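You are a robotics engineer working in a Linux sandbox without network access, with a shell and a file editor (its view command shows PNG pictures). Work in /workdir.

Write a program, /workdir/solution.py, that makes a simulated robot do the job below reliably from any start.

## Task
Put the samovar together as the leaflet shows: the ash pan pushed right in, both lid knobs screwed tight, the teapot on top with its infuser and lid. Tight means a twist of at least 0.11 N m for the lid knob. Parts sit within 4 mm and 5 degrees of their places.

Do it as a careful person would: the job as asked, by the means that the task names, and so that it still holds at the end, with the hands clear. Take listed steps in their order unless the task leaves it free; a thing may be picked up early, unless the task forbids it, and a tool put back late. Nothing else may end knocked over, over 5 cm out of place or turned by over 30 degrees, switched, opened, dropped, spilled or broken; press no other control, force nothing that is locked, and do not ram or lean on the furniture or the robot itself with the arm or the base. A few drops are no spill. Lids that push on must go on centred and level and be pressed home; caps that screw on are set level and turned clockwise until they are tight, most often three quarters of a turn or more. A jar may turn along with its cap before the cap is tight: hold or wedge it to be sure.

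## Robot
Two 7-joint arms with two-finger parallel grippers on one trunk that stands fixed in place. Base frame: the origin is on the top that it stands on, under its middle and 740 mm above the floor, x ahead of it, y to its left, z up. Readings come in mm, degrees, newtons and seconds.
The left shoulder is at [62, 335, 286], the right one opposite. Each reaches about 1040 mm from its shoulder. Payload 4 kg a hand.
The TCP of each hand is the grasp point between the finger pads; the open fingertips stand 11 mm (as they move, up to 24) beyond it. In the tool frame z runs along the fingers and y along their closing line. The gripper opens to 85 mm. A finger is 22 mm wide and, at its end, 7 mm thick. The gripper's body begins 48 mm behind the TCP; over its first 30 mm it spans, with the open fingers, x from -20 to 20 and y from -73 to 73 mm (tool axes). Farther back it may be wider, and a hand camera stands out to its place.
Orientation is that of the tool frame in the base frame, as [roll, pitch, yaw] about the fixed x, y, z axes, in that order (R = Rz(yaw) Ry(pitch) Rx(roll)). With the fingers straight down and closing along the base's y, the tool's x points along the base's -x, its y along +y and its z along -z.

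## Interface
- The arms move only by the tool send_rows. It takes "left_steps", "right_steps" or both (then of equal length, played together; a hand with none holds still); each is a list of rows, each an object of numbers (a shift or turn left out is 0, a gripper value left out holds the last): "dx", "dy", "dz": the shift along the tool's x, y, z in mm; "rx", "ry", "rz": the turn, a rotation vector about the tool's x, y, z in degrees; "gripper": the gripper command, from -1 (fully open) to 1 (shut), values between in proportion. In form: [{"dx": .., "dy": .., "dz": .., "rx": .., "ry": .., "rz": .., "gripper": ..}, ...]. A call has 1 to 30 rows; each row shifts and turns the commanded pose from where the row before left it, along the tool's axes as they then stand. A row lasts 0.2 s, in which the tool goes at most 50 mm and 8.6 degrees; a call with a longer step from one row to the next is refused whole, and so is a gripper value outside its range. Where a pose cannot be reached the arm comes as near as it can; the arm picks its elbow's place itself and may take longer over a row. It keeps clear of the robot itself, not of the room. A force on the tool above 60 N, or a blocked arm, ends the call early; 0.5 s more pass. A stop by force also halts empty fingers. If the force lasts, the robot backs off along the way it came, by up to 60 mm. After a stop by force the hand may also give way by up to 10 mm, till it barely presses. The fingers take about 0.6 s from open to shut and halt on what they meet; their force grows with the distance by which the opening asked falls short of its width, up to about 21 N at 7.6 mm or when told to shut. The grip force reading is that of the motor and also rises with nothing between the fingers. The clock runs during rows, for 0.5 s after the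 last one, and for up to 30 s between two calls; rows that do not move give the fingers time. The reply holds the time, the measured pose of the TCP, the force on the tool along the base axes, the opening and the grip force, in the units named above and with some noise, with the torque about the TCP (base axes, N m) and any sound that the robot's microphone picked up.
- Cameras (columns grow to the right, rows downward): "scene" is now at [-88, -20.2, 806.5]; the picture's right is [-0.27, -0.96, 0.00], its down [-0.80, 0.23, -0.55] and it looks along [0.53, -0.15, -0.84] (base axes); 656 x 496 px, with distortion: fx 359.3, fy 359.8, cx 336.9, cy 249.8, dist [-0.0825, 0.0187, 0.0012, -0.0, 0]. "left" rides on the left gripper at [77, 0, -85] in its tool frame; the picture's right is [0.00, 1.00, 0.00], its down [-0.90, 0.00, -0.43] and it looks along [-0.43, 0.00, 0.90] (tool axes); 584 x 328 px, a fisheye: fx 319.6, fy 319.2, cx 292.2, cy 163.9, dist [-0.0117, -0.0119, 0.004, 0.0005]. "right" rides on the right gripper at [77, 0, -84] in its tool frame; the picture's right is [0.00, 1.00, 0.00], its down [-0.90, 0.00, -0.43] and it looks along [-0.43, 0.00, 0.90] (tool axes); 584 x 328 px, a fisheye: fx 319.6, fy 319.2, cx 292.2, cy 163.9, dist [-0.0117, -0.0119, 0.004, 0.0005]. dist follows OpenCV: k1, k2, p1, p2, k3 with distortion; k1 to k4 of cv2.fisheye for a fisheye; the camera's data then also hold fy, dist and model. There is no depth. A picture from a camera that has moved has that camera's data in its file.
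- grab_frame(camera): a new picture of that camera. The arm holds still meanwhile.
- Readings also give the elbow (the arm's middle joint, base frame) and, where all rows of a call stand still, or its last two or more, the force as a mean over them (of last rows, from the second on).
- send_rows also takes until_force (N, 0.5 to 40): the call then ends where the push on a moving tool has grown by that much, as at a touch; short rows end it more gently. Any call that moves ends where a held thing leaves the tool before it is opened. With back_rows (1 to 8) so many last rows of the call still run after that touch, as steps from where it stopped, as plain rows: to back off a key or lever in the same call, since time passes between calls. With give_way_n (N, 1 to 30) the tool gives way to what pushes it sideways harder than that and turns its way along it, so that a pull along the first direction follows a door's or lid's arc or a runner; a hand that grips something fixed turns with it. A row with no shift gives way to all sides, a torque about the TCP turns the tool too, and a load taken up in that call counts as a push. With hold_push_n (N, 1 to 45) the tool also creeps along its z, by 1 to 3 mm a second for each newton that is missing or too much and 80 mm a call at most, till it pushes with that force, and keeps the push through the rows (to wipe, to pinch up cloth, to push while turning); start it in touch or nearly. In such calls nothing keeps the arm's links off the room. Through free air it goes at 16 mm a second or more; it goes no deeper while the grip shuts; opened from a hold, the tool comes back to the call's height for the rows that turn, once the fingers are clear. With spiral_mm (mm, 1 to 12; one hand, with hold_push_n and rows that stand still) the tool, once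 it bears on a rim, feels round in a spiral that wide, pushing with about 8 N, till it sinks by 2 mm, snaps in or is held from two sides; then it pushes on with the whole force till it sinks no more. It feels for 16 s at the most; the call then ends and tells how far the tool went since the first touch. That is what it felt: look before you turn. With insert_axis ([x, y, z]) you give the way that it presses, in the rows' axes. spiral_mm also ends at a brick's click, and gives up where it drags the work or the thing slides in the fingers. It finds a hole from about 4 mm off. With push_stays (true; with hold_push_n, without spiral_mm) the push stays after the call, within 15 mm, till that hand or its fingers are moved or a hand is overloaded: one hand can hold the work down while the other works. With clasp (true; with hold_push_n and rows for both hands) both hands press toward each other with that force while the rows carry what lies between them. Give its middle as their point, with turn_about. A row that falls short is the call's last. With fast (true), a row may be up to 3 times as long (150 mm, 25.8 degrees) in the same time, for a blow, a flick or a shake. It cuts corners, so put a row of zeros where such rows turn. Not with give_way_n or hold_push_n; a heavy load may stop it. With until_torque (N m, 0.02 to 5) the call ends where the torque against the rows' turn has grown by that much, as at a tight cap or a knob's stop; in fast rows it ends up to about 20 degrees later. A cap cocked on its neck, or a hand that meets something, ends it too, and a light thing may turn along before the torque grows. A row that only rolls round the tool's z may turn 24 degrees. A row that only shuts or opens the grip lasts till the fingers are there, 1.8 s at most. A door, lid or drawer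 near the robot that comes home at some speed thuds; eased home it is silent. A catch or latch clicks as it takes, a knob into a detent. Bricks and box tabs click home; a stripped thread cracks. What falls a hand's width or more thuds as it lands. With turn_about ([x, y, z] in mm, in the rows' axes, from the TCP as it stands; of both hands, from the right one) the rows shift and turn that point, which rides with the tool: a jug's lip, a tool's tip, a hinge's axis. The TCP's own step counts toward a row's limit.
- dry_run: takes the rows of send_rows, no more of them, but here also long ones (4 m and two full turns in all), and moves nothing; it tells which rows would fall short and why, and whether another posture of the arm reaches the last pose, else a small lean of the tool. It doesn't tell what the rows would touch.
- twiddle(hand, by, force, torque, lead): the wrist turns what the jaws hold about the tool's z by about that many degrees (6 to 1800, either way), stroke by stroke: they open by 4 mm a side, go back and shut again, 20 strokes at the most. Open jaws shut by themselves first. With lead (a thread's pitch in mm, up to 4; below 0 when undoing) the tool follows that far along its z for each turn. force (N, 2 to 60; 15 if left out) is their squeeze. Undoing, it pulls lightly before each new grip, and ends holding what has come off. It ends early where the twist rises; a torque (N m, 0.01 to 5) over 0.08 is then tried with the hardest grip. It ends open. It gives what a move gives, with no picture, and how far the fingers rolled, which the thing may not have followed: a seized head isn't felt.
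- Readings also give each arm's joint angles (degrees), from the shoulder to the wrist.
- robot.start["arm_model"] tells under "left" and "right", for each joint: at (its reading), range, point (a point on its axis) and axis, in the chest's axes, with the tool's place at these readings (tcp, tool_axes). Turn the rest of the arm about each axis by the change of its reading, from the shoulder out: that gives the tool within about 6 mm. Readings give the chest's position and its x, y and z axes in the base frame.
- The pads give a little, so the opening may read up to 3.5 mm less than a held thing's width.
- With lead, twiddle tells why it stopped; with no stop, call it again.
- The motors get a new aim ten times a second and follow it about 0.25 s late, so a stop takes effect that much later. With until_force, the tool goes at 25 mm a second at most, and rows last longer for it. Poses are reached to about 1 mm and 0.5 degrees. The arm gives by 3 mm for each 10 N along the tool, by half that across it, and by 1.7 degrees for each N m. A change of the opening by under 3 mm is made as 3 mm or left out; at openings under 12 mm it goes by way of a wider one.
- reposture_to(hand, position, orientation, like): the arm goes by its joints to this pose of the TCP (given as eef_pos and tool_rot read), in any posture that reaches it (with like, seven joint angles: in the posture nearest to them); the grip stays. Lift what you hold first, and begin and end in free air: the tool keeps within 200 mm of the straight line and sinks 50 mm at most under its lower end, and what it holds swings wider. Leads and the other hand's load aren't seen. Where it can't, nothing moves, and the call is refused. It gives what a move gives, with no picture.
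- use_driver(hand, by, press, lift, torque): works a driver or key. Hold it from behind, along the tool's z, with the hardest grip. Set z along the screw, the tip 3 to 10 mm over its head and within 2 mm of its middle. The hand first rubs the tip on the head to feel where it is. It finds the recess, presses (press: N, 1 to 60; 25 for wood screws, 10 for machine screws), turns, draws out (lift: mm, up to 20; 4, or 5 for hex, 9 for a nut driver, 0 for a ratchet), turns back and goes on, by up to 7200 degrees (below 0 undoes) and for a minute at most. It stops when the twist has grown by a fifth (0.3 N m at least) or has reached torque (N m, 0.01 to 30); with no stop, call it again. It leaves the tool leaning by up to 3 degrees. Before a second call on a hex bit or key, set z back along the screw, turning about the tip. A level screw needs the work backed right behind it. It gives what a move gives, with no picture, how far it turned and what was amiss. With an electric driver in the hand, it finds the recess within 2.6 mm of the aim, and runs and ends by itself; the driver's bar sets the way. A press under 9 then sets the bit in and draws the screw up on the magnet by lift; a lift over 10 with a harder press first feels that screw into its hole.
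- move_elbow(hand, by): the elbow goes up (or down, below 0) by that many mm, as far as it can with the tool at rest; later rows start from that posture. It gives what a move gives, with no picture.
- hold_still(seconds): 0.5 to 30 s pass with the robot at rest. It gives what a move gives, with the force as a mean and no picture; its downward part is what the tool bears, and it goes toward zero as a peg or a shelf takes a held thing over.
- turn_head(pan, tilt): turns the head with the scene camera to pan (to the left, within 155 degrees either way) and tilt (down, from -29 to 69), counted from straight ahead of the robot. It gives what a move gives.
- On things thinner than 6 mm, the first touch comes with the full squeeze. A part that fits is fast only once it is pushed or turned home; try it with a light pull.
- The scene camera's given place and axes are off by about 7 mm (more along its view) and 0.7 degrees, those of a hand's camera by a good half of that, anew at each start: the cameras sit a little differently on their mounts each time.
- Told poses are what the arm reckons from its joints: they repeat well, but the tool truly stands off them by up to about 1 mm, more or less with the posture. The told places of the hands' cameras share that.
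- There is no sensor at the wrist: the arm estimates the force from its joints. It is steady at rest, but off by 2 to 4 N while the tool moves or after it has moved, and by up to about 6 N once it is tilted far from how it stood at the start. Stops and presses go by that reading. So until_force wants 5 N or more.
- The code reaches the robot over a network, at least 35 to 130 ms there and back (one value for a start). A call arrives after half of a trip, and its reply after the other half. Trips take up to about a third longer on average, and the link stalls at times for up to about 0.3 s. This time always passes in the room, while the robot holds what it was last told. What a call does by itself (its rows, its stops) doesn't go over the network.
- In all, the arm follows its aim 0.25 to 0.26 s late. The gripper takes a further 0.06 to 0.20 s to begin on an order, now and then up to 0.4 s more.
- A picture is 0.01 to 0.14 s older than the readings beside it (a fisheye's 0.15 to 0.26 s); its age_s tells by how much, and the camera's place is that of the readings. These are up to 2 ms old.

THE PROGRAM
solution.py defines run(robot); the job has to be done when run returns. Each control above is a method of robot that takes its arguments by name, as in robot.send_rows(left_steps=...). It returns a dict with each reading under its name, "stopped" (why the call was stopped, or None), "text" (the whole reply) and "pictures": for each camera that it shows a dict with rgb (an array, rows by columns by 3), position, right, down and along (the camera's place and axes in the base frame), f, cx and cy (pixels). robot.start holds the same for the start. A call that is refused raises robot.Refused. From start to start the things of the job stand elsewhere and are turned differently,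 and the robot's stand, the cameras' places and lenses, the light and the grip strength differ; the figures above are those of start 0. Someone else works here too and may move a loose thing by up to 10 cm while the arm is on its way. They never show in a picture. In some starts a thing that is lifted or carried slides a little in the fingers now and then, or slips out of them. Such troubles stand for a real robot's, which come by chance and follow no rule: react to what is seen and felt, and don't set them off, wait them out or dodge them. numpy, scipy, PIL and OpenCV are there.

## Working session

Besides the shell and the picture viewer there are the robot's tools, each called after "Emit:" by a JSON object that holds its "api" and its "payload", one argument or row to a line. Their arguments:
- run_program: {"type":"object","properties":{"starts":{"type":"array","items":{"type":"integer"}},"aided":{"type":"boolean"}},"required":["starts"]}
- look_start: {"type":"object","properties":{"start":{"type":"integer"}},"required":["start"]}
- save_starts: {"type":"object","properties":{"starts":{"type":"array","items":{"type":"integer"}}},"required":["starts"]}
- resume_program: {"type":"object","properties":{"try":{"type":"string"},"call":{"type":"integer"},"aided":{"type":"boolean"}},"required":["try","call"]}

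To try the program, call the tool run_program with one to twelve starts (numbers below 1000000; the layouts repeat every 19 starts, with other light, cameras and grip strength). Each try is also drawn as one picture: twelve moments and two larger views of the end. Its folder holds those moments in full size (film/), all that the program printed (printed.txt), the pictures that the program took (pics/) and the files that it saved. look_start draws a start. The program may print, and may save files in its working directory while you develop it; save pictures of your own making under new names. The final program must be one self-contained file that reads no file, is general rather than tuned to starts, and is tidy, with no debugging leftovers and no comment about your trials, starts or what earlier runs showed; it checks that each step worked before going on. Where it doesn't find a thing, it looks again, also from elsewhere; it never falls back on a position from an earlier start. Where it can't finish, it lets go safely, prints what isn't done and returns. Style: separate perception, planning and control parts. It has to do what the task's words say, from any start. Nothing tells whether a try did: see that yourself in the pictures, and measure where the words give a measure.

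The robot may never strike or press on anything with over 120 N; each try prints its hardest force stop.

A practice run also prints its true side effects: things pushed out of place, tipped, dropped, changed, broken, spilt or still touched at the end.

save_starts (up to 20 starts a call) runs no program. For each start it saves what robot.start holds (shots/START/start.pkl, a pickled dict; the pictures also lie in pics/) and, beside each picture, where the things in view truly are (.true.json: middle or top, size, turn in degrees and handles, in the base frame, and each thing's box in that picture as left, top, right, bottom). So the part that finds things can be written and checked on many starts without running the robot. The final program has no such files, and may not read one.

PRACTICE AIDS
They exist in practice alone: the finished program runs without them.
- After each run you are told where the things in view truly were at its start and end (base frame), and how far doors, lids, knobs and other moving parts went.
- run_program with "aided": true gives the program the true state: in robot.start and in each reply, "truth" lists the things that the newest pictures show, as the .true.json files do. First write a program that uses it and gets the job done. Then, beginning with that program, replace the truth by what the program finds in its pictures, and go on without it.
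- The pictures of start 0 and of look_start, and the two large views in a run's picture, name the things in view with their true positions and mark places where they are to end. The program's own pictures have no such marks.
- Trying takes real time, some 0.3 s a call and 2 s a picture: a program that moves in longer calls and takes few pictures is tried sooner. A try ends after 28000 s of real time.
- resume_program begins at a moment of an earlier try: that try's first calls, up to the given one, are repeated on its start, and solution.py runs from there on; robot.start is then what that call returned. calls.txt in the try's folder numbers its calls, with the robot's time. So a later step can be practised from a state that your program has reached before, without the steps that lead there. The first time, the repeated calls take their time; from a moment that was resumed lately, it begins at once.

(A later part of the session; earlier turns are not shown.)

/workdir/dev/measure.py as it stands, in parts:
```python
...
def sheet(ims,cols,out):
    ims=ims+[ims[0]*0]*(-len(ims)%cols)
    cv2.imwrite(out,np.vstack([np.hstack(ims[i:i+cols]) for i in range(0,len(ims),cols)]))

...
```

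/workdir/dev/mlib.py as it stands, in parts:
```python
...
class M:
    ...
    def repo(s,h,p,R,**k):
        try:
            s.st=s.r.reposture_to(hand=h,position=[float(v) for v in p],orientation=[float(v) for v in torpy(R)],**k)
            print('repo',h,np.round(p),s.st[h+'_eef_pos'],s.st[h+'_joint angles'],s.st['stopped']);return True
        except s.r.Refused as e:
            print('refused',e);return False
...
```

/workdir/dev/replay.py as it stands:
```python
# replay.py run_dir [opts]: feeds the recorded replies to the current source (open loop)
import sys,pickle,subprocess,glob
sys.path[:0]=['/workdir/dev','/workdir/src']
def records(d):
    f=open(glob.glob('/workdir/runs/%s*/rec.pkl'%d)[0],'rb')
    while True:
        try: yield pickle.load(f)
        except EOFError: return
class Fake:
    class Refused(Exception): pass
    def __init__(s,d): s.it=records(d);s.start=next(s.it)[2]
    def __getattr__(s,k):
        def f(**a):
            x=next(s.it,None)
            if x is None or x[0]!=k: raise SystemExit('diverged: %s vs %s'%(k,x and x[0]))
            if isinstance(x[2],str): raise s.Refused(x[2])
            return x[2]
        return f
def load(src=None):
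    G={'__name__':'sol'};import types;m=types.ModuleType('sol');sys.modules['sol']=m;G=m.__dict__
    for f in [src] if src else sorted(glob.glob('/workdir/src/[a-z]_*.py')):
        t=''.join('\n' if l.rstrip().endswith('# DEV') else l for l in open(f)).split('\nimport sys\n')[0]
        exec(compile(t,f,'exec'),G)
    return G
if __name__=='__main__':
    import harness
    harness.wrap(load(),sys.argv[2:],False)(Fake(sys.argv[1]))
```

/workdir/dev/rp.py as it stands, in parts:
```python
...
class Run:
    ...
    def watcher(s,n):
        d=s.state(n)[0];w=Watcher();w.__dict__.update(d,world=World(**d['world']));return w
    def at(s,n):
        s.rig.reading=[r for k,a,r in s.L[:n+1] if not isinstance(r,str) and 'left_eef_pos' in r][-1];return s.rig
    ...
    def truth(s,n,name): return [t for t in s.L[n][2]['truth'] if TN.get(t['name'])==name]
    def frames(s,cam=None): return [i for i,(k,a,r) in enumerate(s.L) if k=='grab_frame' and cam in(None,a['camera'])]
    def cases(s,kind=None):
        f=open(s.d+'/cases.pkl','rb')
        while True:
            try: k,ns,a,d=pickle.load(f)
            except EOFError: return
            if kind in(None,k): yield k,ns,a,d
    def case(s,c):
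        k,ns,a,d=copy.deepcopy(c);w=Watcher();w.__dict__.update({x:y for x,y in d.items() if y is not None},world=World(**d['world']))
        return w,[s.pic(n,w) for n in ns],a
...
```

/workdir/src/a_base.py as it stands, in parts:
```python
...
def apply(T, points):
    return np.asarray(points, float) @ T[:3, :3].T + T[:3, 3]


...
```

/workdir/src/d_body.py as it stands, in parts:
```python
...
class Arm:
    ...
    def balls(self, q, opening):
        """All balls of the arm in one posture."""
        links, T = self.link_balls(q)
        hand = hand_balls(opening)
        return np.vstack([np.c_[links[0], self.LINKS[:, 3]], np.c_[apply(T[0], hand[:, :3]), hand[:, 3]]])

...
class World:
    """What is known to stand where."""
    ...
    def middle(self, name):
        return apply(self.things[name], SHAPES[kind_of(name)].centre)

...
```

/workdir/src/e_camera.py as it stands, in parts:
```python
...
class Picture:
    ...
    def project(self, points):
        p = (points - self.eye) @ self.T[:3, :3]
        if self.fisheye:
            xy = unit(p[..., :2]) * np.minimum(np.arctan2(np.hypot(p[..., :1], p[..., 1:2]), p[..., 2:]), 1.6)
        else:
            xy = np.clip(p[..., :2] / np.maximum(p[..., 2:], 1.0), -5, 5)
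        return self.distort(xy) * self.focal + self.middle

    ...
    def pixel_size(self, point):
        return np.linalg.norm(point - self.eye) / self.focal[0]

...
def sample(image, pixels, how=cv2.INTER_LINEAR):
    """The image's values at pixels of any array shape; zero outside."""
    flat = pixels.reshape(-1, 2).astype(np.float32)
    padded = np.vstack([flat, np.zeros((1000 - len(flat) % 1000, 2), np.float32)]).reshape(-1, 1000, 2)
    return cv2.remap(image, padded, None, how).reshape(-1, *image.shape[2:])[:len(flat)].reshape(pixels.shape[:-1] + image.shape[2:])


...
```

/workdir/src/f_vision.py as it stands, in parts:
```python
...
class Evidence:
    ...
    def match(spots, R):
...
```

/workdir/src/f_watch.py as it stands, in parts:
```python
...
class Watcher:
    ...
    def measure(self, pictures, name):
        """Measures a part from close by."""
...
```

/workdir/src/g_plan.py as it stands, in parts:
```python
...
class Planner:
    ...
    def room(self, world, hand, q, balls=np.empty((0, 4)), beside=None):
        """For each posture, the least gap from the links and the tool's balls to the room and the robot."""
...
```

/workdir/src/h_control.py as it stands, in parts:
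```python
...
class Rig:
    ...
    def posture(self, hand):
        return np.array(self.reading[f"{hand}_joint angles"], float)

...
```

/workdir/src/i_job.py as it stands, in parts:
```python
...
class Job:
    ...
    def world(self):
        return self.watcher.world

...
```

```bash
cd /workdir; cat > dev/l <<'EOF'
#!/bin/bash
# short trace
/workdir/dev/log $1 $2 $3 | grep -v "\] send\|STATE\|\] repo.*(array\|changed \[\] missing\|samovar moved" | sed 's/ t[0-9]*\]/]/; s/np.float..//g; s/ yaw - / /; s/None //; s/-0\. /0 /g; s/\. / /g; s/\.\]/]/g' | cut -c1-${W:-140}
EOF
chmod +x dev/l; dev/l 022_start0 40 349
```

```text
[52] sight samovar scene True 1.00/0.83/0.87 <boiler [-1.4 0.7 0] yaw 0.4 tilt 0.0/0>
[52] LOOK AT [406.33 -196.58 180]
[55] sight samovar right True 1.00/0.88/0.91 <boiler [-0.9 0.4 -0] yaw 0.6 tilt 0.0/0>
[56] SHUNT right [0 0 0 0 0 25]
[76] sight samovar scene True 1.00/0.86/0.87 <boiler [-1.6 -0.4 -0] yaw -0.4 tilt 0.0/0>
[76] LOOK AT [399.02 -187.41 180]
[79] sight samovar right True 1.00/0.88/0.92 <boiler [-0.9 -0.7 -0] yaw -0.1 tilt 0.0/0>
[80] TAKE pan right seat lean 45 w 14 cost 71 [-29 80 -30 26 -8 101 120] [91 43 15 110 31 60 -147]
[88] measure pan [642.9 -313.2 13.9] 1.00/0.84/0.96 1.00/0.84/0.96 <pan [-0.1 0.8 -0.1] yaw 0.3 tilt 0.0/0>
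[96] Trouble: FORCED pan [648 -291 122]
[97] review scene changed ['pan 98'] missing []
[97] TAKE pan right table [330 100] lean 0 w 14 cost 21 [-3 50 0 67 0 63 5] [58 39 0 91 0 50 -58]
[104] measure pan [633.8 -363.6 13.9] 0.94/0.86/0.94 0.71/0.73/0.92 <pan [-0.2 0.4 -0.1] yaw 0.4 tilt 0.0/0>
[109] Trouble: stopped in row 3 (right hand): the held thing left the tool; the commanded pose is now the measured one
[111] review scene changed ['pan 18'] missing []
[111] LOOK AT [627.99 -357.43 13.9]
[115] Trouble: there is no way to bring the pan to its seat
[116] TAKE pan right table [271 100] lean 0 w 14 cost 15 [15 53 37 69 -31 68 -151] [64 36 0 97 0 47 -64]
[122] measure pan [630 -360.5 13.9] 1.00/0.85/0.94 1.00/0.81/0.95 <pan [-1 0.5 -0.1] yaw -0.0 tilt 0.0/0>
[131] in fingers pan [0 -0.27 2.5 0 0 -0] 0.95/0.70/0.92 op 13.9 <pan [0.7 0.1 1.7] yaw 0.2 tilt 0.1/3>
[138] measure pan [299.3 99.9 13.9] 1.00/0.74/0.94 1.00/0.67/0.96 <pan [0.3 -0.1 -0.1] yaw 0.3 tilt 0.0/0>
[139] TAKE pan right seat lean 45 w 14 cost 64 [90 47 -14 109 66 62 -153] [91 43 15 110 31 60 -147]
[146] measure pan [299 98.9 13.9] 1.00/0.47/0.91 1.00/0.79/0.94 <pan [0 -1.1 -0.1] yaw 0.3 tilt 0.0/0>
[154] in fingers pan [0.54 0.19 -0.54 0 0 -0] 0.93/0.70/0.88 op 13.9 <pan [-0.1 0 -0.7] yaw -0.2 tilt 0.1/0>
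[162] in fingers pan [0.72 -0.26 -0.72 0 0 -0] 0.95/0.71/0.89 op 13.9 <pan [-0.3 -0.8 -0.7] yaw -0.1 tilt 0.2/0>
[169] pan short 0.1
[176] inspect pan off [-0.1 -0.78 0 0 0 -0.01] 0.37/0.66/0.93 0.42/0.71/0.94 <pan [-0.1 -0.7 0.6] yaw -0.0 tilt 0.0/0>
[177] TAKE handle left seat lean 30 w 29.3 cost 52 [81 40 15 96 -58 32 83] [31 54 0 55 -29 81 113]
[189] measure handle [153.7 -325.4 23.1] 1.00/0.80/0.96 1.00/0.78/0.93 <handle [-1.3 -0.4 -0.9] yaw -0.5 tilt 0.0/0>
[197] Trouble: FORCED handle [215 -308 158]
[198] LOOK AT [185 -305 12]
[201] review right changed ['handle 42'] missing []
[201] LOOK AT [252.31 -309.43 8.03]
[207] Trouble: there is no way to bring the handle to its seat
[208] TAKE handle left table [301 76] lean 0 w 32.09370527602091 cost 34 [73 60 0 45 0 75 -33] [46 25 0 122 0 33 -6]
[214] measure handle [255.3 -310.9 7.7] 1.00/0.76/0.96 1.00/0.61/0.95 <handle [-0.7 -0.9 -0.3] yaw -27.0 tilt 91.7/99>
[229] measure handle [301.5 74.9 7.4] 1.00/0.69/0.97 1.00/0.74/0.97 <handle [0.5 -0.1 -0.6] yaw -22.9 tilt 92.2/99>
[230] TAKE handle left table [301 76] lean 0 w 31.31129220648671 cost 30 [46 24 0 121 0 34 -6] [46 25 0 122 0 33 -6]
[236] measure handle [301.6 74.8 8.7] 1.00/0.76/0.97 1.00/0.75/0.97 <handle [0.6 -0.2 0.7] yaw -10.0 tilt 96.5/99>
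[250] measure handle [301.2 75.1 8.8] 1.00/0.77/0.97 1.00/0.73/0.97 <handle [0.2 -0.9 0.8] yaw -12.5 tilt 96.3/99>
[251] TAKE handle left table [301 76] lean 0 w 30.769075246923194 cost 26 [46 24 0 121 0 35 -6] [46 25 0 122 0 33 -6]
[257] measure handle [301.1 75 8.9] 1.00/0.74/0.96 1.00/0.73/0.97 <handle [0.1 -1 0.9] yaw -8.4 tilt 98.2/99>
[271] measure handle [300.5 75 8.9] 1.00/0.72/0.97 1.00/0.73/0.97 <handle [0.5 -1 0.9] yaw -9.6 tilt 96.9/99>
[272] TAKE handle left table [300 75] lean 0 w 30.45699037841404 cost 25 [46 24 0 121 0 35 -6] [46 25 0 122 0 33 -6]
[278] measure handle [300.8 74.9 9] 1.00/0.74/0.97 1.00/0.73/0.97 <handle [0.8 -1.1 1] yaw -5.5 tilt 97.6/99>
[292] measure handle [300.5 75.1 8.5] 1.00/0.79/0.97 1.00/0.73/0.96 <handle [0.5 -0.9 0.5] yaw -5.1 tilt 97.7/99>
[293] TAKE handle left table [300 75] lean 0 w 30.179047202800348 cost 26 [46 24 0 121 0 35 -6] [46 25 0 122 0 33 -6]
[299] measure handle [300.4 75.2 9.1] 1.00/0.70/0.97 1.00/0.72/0.96 <handle [0.4 -0.8 1.1] yaw -4.0 tilt 97.2/99>
[313] measure handle [300.7 74.8 8.4] 1.00/0.75/0.97 1.00/0.74/0.97 <handle [0.7 -1.2 0.4] yaw -3.9 tilt 98.2/99>
[314] TAKE handle left table [300 75] lean 0 w 30.035243682410282 cost 26 [46 24 0 121 0 35 -6] [46 25 0 122 0 33 -6]
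[320] measure handle [300.5 74.8 8.9] 1.00/0.73/0.97 1.00/0.76/0.97 <handle [0.5 -1.2 0.9] yaw -5.1 tilt 97.5/99>
[334] measure handle [300.5 75.1 8.8] 1.00/0.75/0.97 1.00/0.72/0.97 <handle [0.5 -0.9 0.8] yaw -9.0 tilt 97.7/99>
[335] TAKE handle left table [300 75] lean 0 w 29.993136704188736 cost 25 [46 24 0 121 0 35 -6] [46 25 0 122 0 33 -6]
[341] measure handle [300.4 75.4 8.8] 1.00/0.71/0.96 1.00/0.73/0.97 <handle [0.4 -0.6 0.8] yaw -6.9 tilt 97.1/99>
[346] Trouble: stopped in row 3 (left hand): the held thing left the tool; the commanded pose is now the measured one
[349] Not done: handle, insert, lid, knob 1, knob 2, ring, teapot, infuser, potlid
[349] END real 1390 s
```

```bash
cd /workdir && dev/l 022_start1 40 184 | grep "TAKE\|Trouble\|measure"; dev/log 022_start1 176 192;  dev/l 022_start5 40 121 | grep "TAKE\|Trouble\|measure\|SHUNT\|review"
```

```text
[43] Trouble: FORCED pan [596 -245 289]
[44] TAKE pan right table [390 124] lean 0 w 14 cost 9 [-5 27 0 113 0 39 78] [54 45 0 78 0 57 66]
[50] measure pan [460.4 -338.3 13.9] 1.00/0.63/0.98 1.00/0.71/0.95 <pan [0.4 -0.3 -0.1] yaw -0.5 tilt 0.0/0>
[65] measure pan [374.9 150.8 13.9] 0.97/0.73/0.91 1.00/0.79/0.97 <pan [-0.1 0.8 -0.1] yaw 0.2 tilt 0.0/0>
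[66] TAKE pan left seat lean -30 w 14 cost 69 [41 50 0 77 9 82 15] [76 42 0 94 43 45 73]
[76] measure pan [374.7 150.7 13.9] 1.00/0.78/0.93 0.71/0.75/0.92 <pan [-0.3 0.7 -0.1] yaw 0.1 tilt 0.0/0>
[107] TAKE handle right seat lean 15 w 29.3 cost 25 [6 25 0 116 12 51 -150] [40 45 0 68 12 77 -133]
[116] measure handle [358.3 -364.8 23.1] 1.00/0.79/0.90 1.00/0.73/0.91 <handle [1.3 0.2 -0.9] yaw 0.1 tilt 0.0/0>
[124] Trouble: FORCED handle [566 -278 203]
[125] TAKE handle right table [360 -16] lean 75 w 29.3 cost 100 [-1 36 0 97 -9 40 -133] [92 61 11 101 56 76 -159]
[132] measure handle [598.5 -290.8 7.7] 1.00/0.72/0.95 1.00/0.75/0.95 <handle [0.5 -0.8 -0.3] yaw -10.1 tilt 93.0/99>
[148] measure handle [372 -24.6 23.1] 1.00/0.42/0.91 1.00/0.74/0.94 <handle [-1 -0.6 -0.9] yaw 1.3 tilt 0.0/0>
[149] TAKE handle right seat lean 0 w 29.3 cost 17 [44 30 0 104 0 47 -73] [33 38 0 80 0 63 -123]
[156] measure handle [373.6 -22.7 23.1] 1.00/0.75/0.90 1.00/0.74/0.93 <handle [0.6 1.3 -0.9] yaw -0.0 tilt 0.0/0>
[176] TAKE insert left seat lean 15 w 45 cost 38 [67 30 -19 94 0 45 37] [47 39 0 50 1 76 -2]
[184] Trouble: the arm fell short
[176 t343] TAKE insert left seat lean 15 w 45 cost 38 [67. 30. -19. 94. 0. 45. 37.] [47. 39. -0. 50. 1. 76. -2.]
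[183 t359] send left at [97.4 -203.1 155.2] err [2.3 4.1 16.6] F [-0.4 1.1 1.5] op 59.1 the arm fell short 
[184 t360] send left at [97.4 -203.1 155.1] err [2.3 4.1 16.5] F [-0.4 1. 1.6] op 59.1 the arm fell short 
[184 t360] Trouble: the arm fell short
[185 t361] STATE insert
[186 t361] TAKE insert left seat lean 15 w 45 cost 25 [67. 30. -19. 94. 0. 45. 37.] [47. 39. -0. 50. 1. 76. -2.]
[191 t366] send left at [97.6 -203.2 155.4] err [2.5 4. 16.8] F [-2.1 2.9 2.4] op 59.1 the arm fell short 
[192 t367] send left at [97.6 -203.1 155.4] err [2.5 4.1 16.8] F [-2.1 2.7 2.1] op 59.1 the arm fell short 
[192 t367] Trouble: the arm fell short
[48] SHUNT left [-16.21 36.57 0 0 0 -0]
[70] SHUNT left [-37.89 -12.81 0 0 0 0]
[92] TAKE pan left seat lean -30 w 14 cost 65 [73 70 0 33 26 92 60] [86 35 0 110 36 53 42]
[98] measure pan [427.7 -180 13.9] 1.00/0.70/0.93 0.74/0.57/0.97 <pan [0.7 2 -0.1] yaw 0.3 tilt 0.0/0>
[107] Trouble: FORCED pan [186 -6 206]
[110] review left changed ['pan 135'] missing []
[114] Trouble: there is no way to bring the pan to its seat
[120] Trouble: there is no way to bring the pan to its seat
```

```bash
cd /workdir && dev/l 022_start6 26 195 | grep -v "sight\|LOOK"; W=130 dev/log 022_start6 150 175 | grep "send\|samovar"
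```

```text
[27] mount scene [-2.54 1.45 -3.22 0.53 -0.24 -0.84]
[27] room [1312 872] drawings 10.9 [375 522] <leaflet [0.7 3.4 3.9] yaw 1.0 tilt 0.0/0> <boiler est-true [0.6 0.5 -0] yaw 0.7 tilt 0.0/0>
[27] review scene changed ['block new', 'teapot new', 'ring new', 'pan new', 'insert new', 'potlid new', 'knob 1 new', 'infuser new', 'handl
[27] mount scene [-2.05 -1.46 -0.19 0.28 -0.32 -0.86]
[27] review scene changed ['lid new', 'teapot new', 'ring new', 'potlid new', 'knob 1 new', 'infuser new', 'handle new'] missing []
[28] SHUNT right [0 0 0 0 0 -50]
[49] SHUNT right [28.93 74.58 0 0 0 0]
[72] TAKE pan left table [479 75] lean 0 w 14 cost 9 [25 33 0 102 0 45 64] [31 38 0 94 0 48 149]
[75] review left changed ['pan 11'] missing []
[78] Trouble: the pan is not where it was
[80] review scene changed ['pan 42'] missing []
[80] TAKE pan left seat lean -30 w 14 cost 91 [0 40 0 101 -42 48 -57] [81 39 0 101 16 67 21]
[85] review left changed ['lid 7'] missing []
[88] measure pan [518.6 94.3 13.9] 0.86/0.76/0.95 0.35/0.80/0.96 <pan [-0.4 -0.7 -0.1] yaw -0.3 tilt 0.0/0>
[96] Trouble: FORCED pan [520 122 100]
[97] review scene changed ['pan 41', 'lid 7'] missing []
[97] TAKE infuser left table [475 -25] lean 0 w 51.6 cost 5 [15 35 0 92 0 54 -60] [40 41 0 80 0 59 -55]
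[103] measure infuser [534.6 198.1 25.3] 1.00/0.75/0.96 1.00/0.71/0.97 <infuser [0.6 0.1 -0.7] tilt 0.0/0>
[111] Trouble: FORCED infuser [497 20 130]
[112] review scene changed ['infuser 11'] missing []
[112] TAKE pan left table [600 196] lean 0 w 14 cost 10 [21 35 0 98 0 47 38] [14 45 0 79 0 56 -104]
[119] measure pan [516.8 135.1 13.9] 1.00/0.82/0.98 1.00/0.77/0.96 <pan [0.8 -0.9 -0.1] yaw -0.4 tilt 0.0/0>
[128] in fingers pan [0 0.06 -0.23 0 0 0] 0.94/0.80/0.96 op 14.0 <pan [0.2 0.2 -0.3] yaw 0.0 tilt 0.2/0>
[135] measure pan [600.6 224.9 13.9] 1.00/0.77/0.96 1.00/0.81/0.98 <pan [0.6 0.9 -0.1] yaw -0.1 tilt 0.0/0>
[136] TAKE pan left seat lean -30 w 14 cost 76 [32 58 0 60 26 80 50] [81 39 0 101 16 67 21]
[144] measure pan [601 224.8 13.9] 1.00/0.75/0.95 0.70/0.76/0.96 <pan [1 0.8 -0.1] yaw 0.0 tilt 0.0/0>
[175] Trouble: the pan does not find its slot
[191] measure pan [499.7 149.3 13.9] 0.77/0.73/0.89 1.00/0.73/0.94 <pan [1.7 -0.7 -0.1] yaw 0.7 tilt 0.0/0>
[192] TAKE pan left seat lean -30 w 14 cost 72 [51 33 0 118 54 37 52] [81 39 0 101 16 68 21]
[152 t447] samovar moved [-0.74 -0.55 0.06] 0.19/0.90/0.91 <boiler [1.5 -0.3 0.] yaw -0.4 tilt 0.0/0> 
[155 t451] samovar moved [-0.52 0.2 0.99] 0.81/0.87/0.95 <boiler [0.8 -0.6 -0.] yaw 0.5 tilt 0.0/0> 
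[157 t455] send right at [285.8 230.8 160.7] err [-0.8 0.2 -0.2] F [-3. -2.2 3.4] op 28.0 
[160 t458] samovar moved [-0. 0. 0.] 0.03/0.60/0.63 <boiler [-2.2 0.4 -0.] yaw -1.5 tilt 0.0/0> 
[162 t462] send left at [193.2 22.1 45.9] err [-2.4 -6.1 0.6] F [0.1 0.1 -0.2] op 14.0 STOP
[165 t466] send left at [193.6 21.8 48.7] err [-2. -6.4 -0.1] F [-0.4 -1. -1.] op 14.0 STOP
[168 t470] send left at [193. 22.1 52.9] err [-2.6 -6.1 0.1] F [-0.5 -1.2 -0.6] op 14.0 STOP
[171 t474] send left at [193.2 21.9 41.5] err [-2.4 -6.3 -0.3] F [-1. -0.8 -0.9] op 14.0 STOP
[174 t479] send left at [193.2 22. 56.9] err [-2.4 -6.2 0.1] F [0. -1.3 -0.9] op 14.0 STOP
```

```bash
cd /workdir && cat > /tmp/t.py <<'EOF'
from rp import *
R=Run('022_start1');t=R.L[183][2]['text'];print([l for l in t.split('\n') if not re.match(r'(left|right|chest|head|time)[_ ]',l)])
rig=R.at(183);q=rig.posture('left');print(q);b=rig.arms['left'].balls(q,59)
w=R.watcher(183);W=World();d=W.room(b[:,None,:3],b[:,3:],200,False);i=d.argsort()[:4];print(i,d[i],b[i])
b2=rig.arms['right'].balls(rig.posture('right'),59);D=cdist(b[:,:3],b2[:,:3])-b[:,3:]-b2[:,3];i,j=np.unravel_index(D.argmin(),D.shape);print(D.min(),i,j,b[i],b2[j])
R=Run('021_start4');ims=[]
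for n in R.frames():
    if 385<n<430:
        t=R.truth(n,'ring');print(n,R.L[n][1]['camera'],[(x['centre'],x['tilt']) for x in t])
for c in R.cases('measure'):
    if c[2][0]=='ring':
        w,ps,a=R.case(c);w.measure(ps,'ring')
        for p in ps:
            P=p.project(w.world.middle('ring'));h=45/p.pixel_size(w.world.middle('ring'));sc=150/h
            ims.append(cv2.warpAffine((255*p.rgb[...,::-1]).astype(np.uint8),np.array([[sc,0,150-sc*P[0]],[0,sc,150-sc*P[1]]]),(300,300),flags=cv2.INTER_CUBIC))
sheet(ims,6)
EOF
dev/py /tmp/t.py
```

```text
[]
[ 67.7  33.3 -19.4  95.1   2.4  41.1  35.3]
[10 54 58 56] [141.85 141.94 144.53 145.14] [[ 152.33  120.31  638.7    66.  ]
 [  64.43 -156.35  218.36   16.  ]
 [  71.14 -160.58  244.33   24.  ]
 [  59.47 -166.36  203.73   17.  ]]
0.2642719055659626 103 3 [  72.55 -246.29  271.18   28.  ] [  56.54 -333.92  285.8    62.  ]
387 left [([714.0, 192.0, 16.0], 0)]
395 left [([546.0, 58.0, 29.0], 90)]
396 scene [([546.0, 58.0, 29.0], 90)]
398 left [([546.0, 58.0, 29.0], 90)]
404 right [([546.0, 58.0, 29.0], 90)]
407 right [([546.0, 58.0, 29.0], 90)]
417 right [([353.0, 238.0, 231.0], 0)]
419 right [([353.0, 237.0, 212.0], 0)]
424 right [([353.0, 237.0, 200.0], 0)]
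426 right [([353.0, 237.0, 200.0], 0)]
427 scene [([353.0, 237.0, 200.0], 0)]
```

View /tmp/m.png

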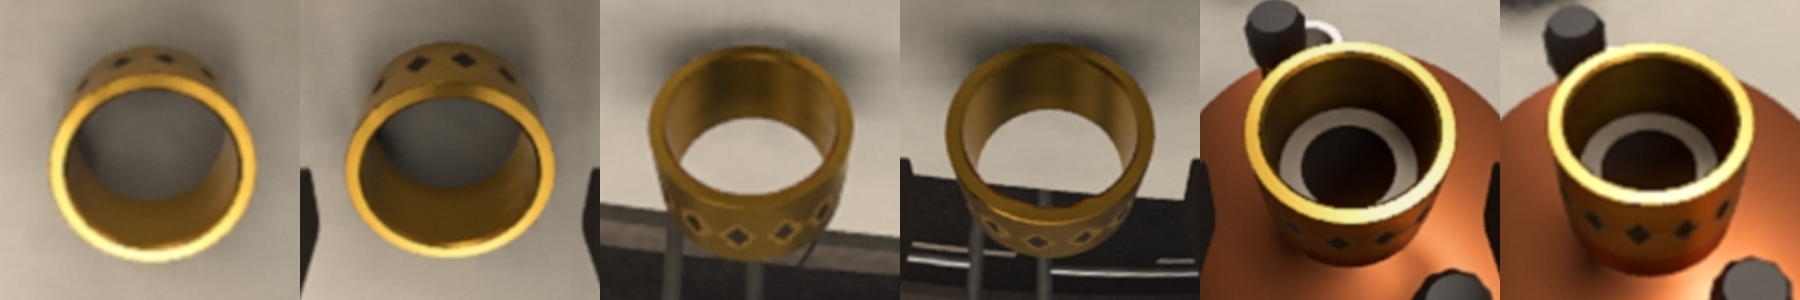

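```bash
cd /workdir; cat > /tmp/t.py <<'EOF'
from rp import *
for run in ['021_start4','021_start8','021_start3','021_start11']:
  R=Run(run)
  for c in R.cases('measure'):
    if c[2][0]=='ring':
        w,ps,a=R.case(c);w.measure(ps,'ring');T=w.world.things['ring']
        for p in ps:
            e=apply(inverse(T),p.eye);a0=np.arctan2(e[1],e[0]);a=a0+np.radians(np.arange(-35,36,1.));z=np.arange(2,30.1,1)
            P=np.stack(np.broadcast_arrays(28.8*np.cos(a)[None],28.8*np.sin(a)[None],z[:,None]),-1)
            v=sample(p.rgb[...,0],p.project(apply(T,P)));d=np.abs(v-ndimage.uniform_filter1d(v,30,axis=1)).mean(1)/v.mean();d=np.maximum(0,d-d.max()*.4)
            print(run,c[1],'r eye %.0f'%np.hypot(*e[:2]),'z %.1f'%(d@z/d.sum()))
R=Run('022_start0')
print(sorted({(t['name'],t['tilt']) for r in ['020_start8'] for k,a,x in Run(r).L if not isinstance(x,str) for t in x.get('truth') or [] if t['tilt']>60}))
EOF
dev/py /tmp/t.py
```

```text
021_start4 [384, 387] r eye 73 z 16.6
021_start4 [384, 387] r eye 76 z 15.2
021_start4 [404, 407] r eye 109 z 14.9
021_start4 [404, 407] r eye 68 z 15.2
021_start4 [424, 426] r eye 70 z 14.4
021_start4 [424, 426] r eye 111 z 15.8
021_start8 [300, 303] r eye 79 z 14.9
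021_start8 [300, 303] r eye 78 z 15.7
021_start8 [318, 320] r eye 77 z 15.2
021_start8 [318, 320] r eye 77 z 16.1
021_start3 [385, 388] r eye 76 z 16.4
021_start3 [385, 388] r eye 77 z 15.1
021_start3 [403, 405] r eye 77 z 15.4
021_start3 [403, 405] r eye 77 z 15.1
021_start11 [314, 317] r eye 84 z 16.3
021_start11 [314, 317] r eye 84 z 15.1
021_start11 [332, 334] r eye 84 z 16.2
021_start11 [332, 334] r eye 84 z 17.1
[('lid knob', 76), ('lid knob', 85), ('lid knob', 90), ('lid knob', 180)]
```

```bash
cd /workdir; ls; ls dev runs; wc -l src/*
```

```text
dev
pics
runs
shots
solution.py
src
start0
state122.pkl
state148.pkl
state177.pkl
state203.pkl
state29.pkl
state52.pkl
state90.pkl
dev:
__pycache__
build.py
bundle.py
colors.py
colstat.py
drops.py
ed.py
exp1.py
fing.py
fit1.py
fit17.pkl
fit2.pkl
fit2.py
fit3.pkl
fit3.py
harness.py
kin0.py
l
lay.py
log
measure.py
mlib.py
mont.py
moves.py
params.py
plan0.py
py
rect.py
replay.py
rp.py
show.py
simplan.py
sol_021.py
tables.pkl
tabs.py
tw.py
vt.py
x_brace.py
x_rim.py
x_slot.py

runs:
002_start1
003_start5
004_start5
005_start17
006_start17
007_start9
008_start4
009_start4
010_start4
011_start4
012_start4
013_start2
013_start4
014_start2
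015_start2
016_start2
017_start13
018_start11
018_start8
019_start11
020_start11
020_start2
020_start4
020_start8
021_start11
021_start3
021_start4
021_start8
022_start0
022_start1
022_start5
022_start6
      0 src/__pycache__
    105 src/a_base.py
    158 src/b_shape.py
    249 src/c_parts.py
    205 src/d_body.py
    219 src/e_camera.py
    342 src/f_vision.py
    232 src/f_watch.py
    399 src/g_plan.py
     93 src/h_control.py
    601 src/i_job.py
   2603 total
```

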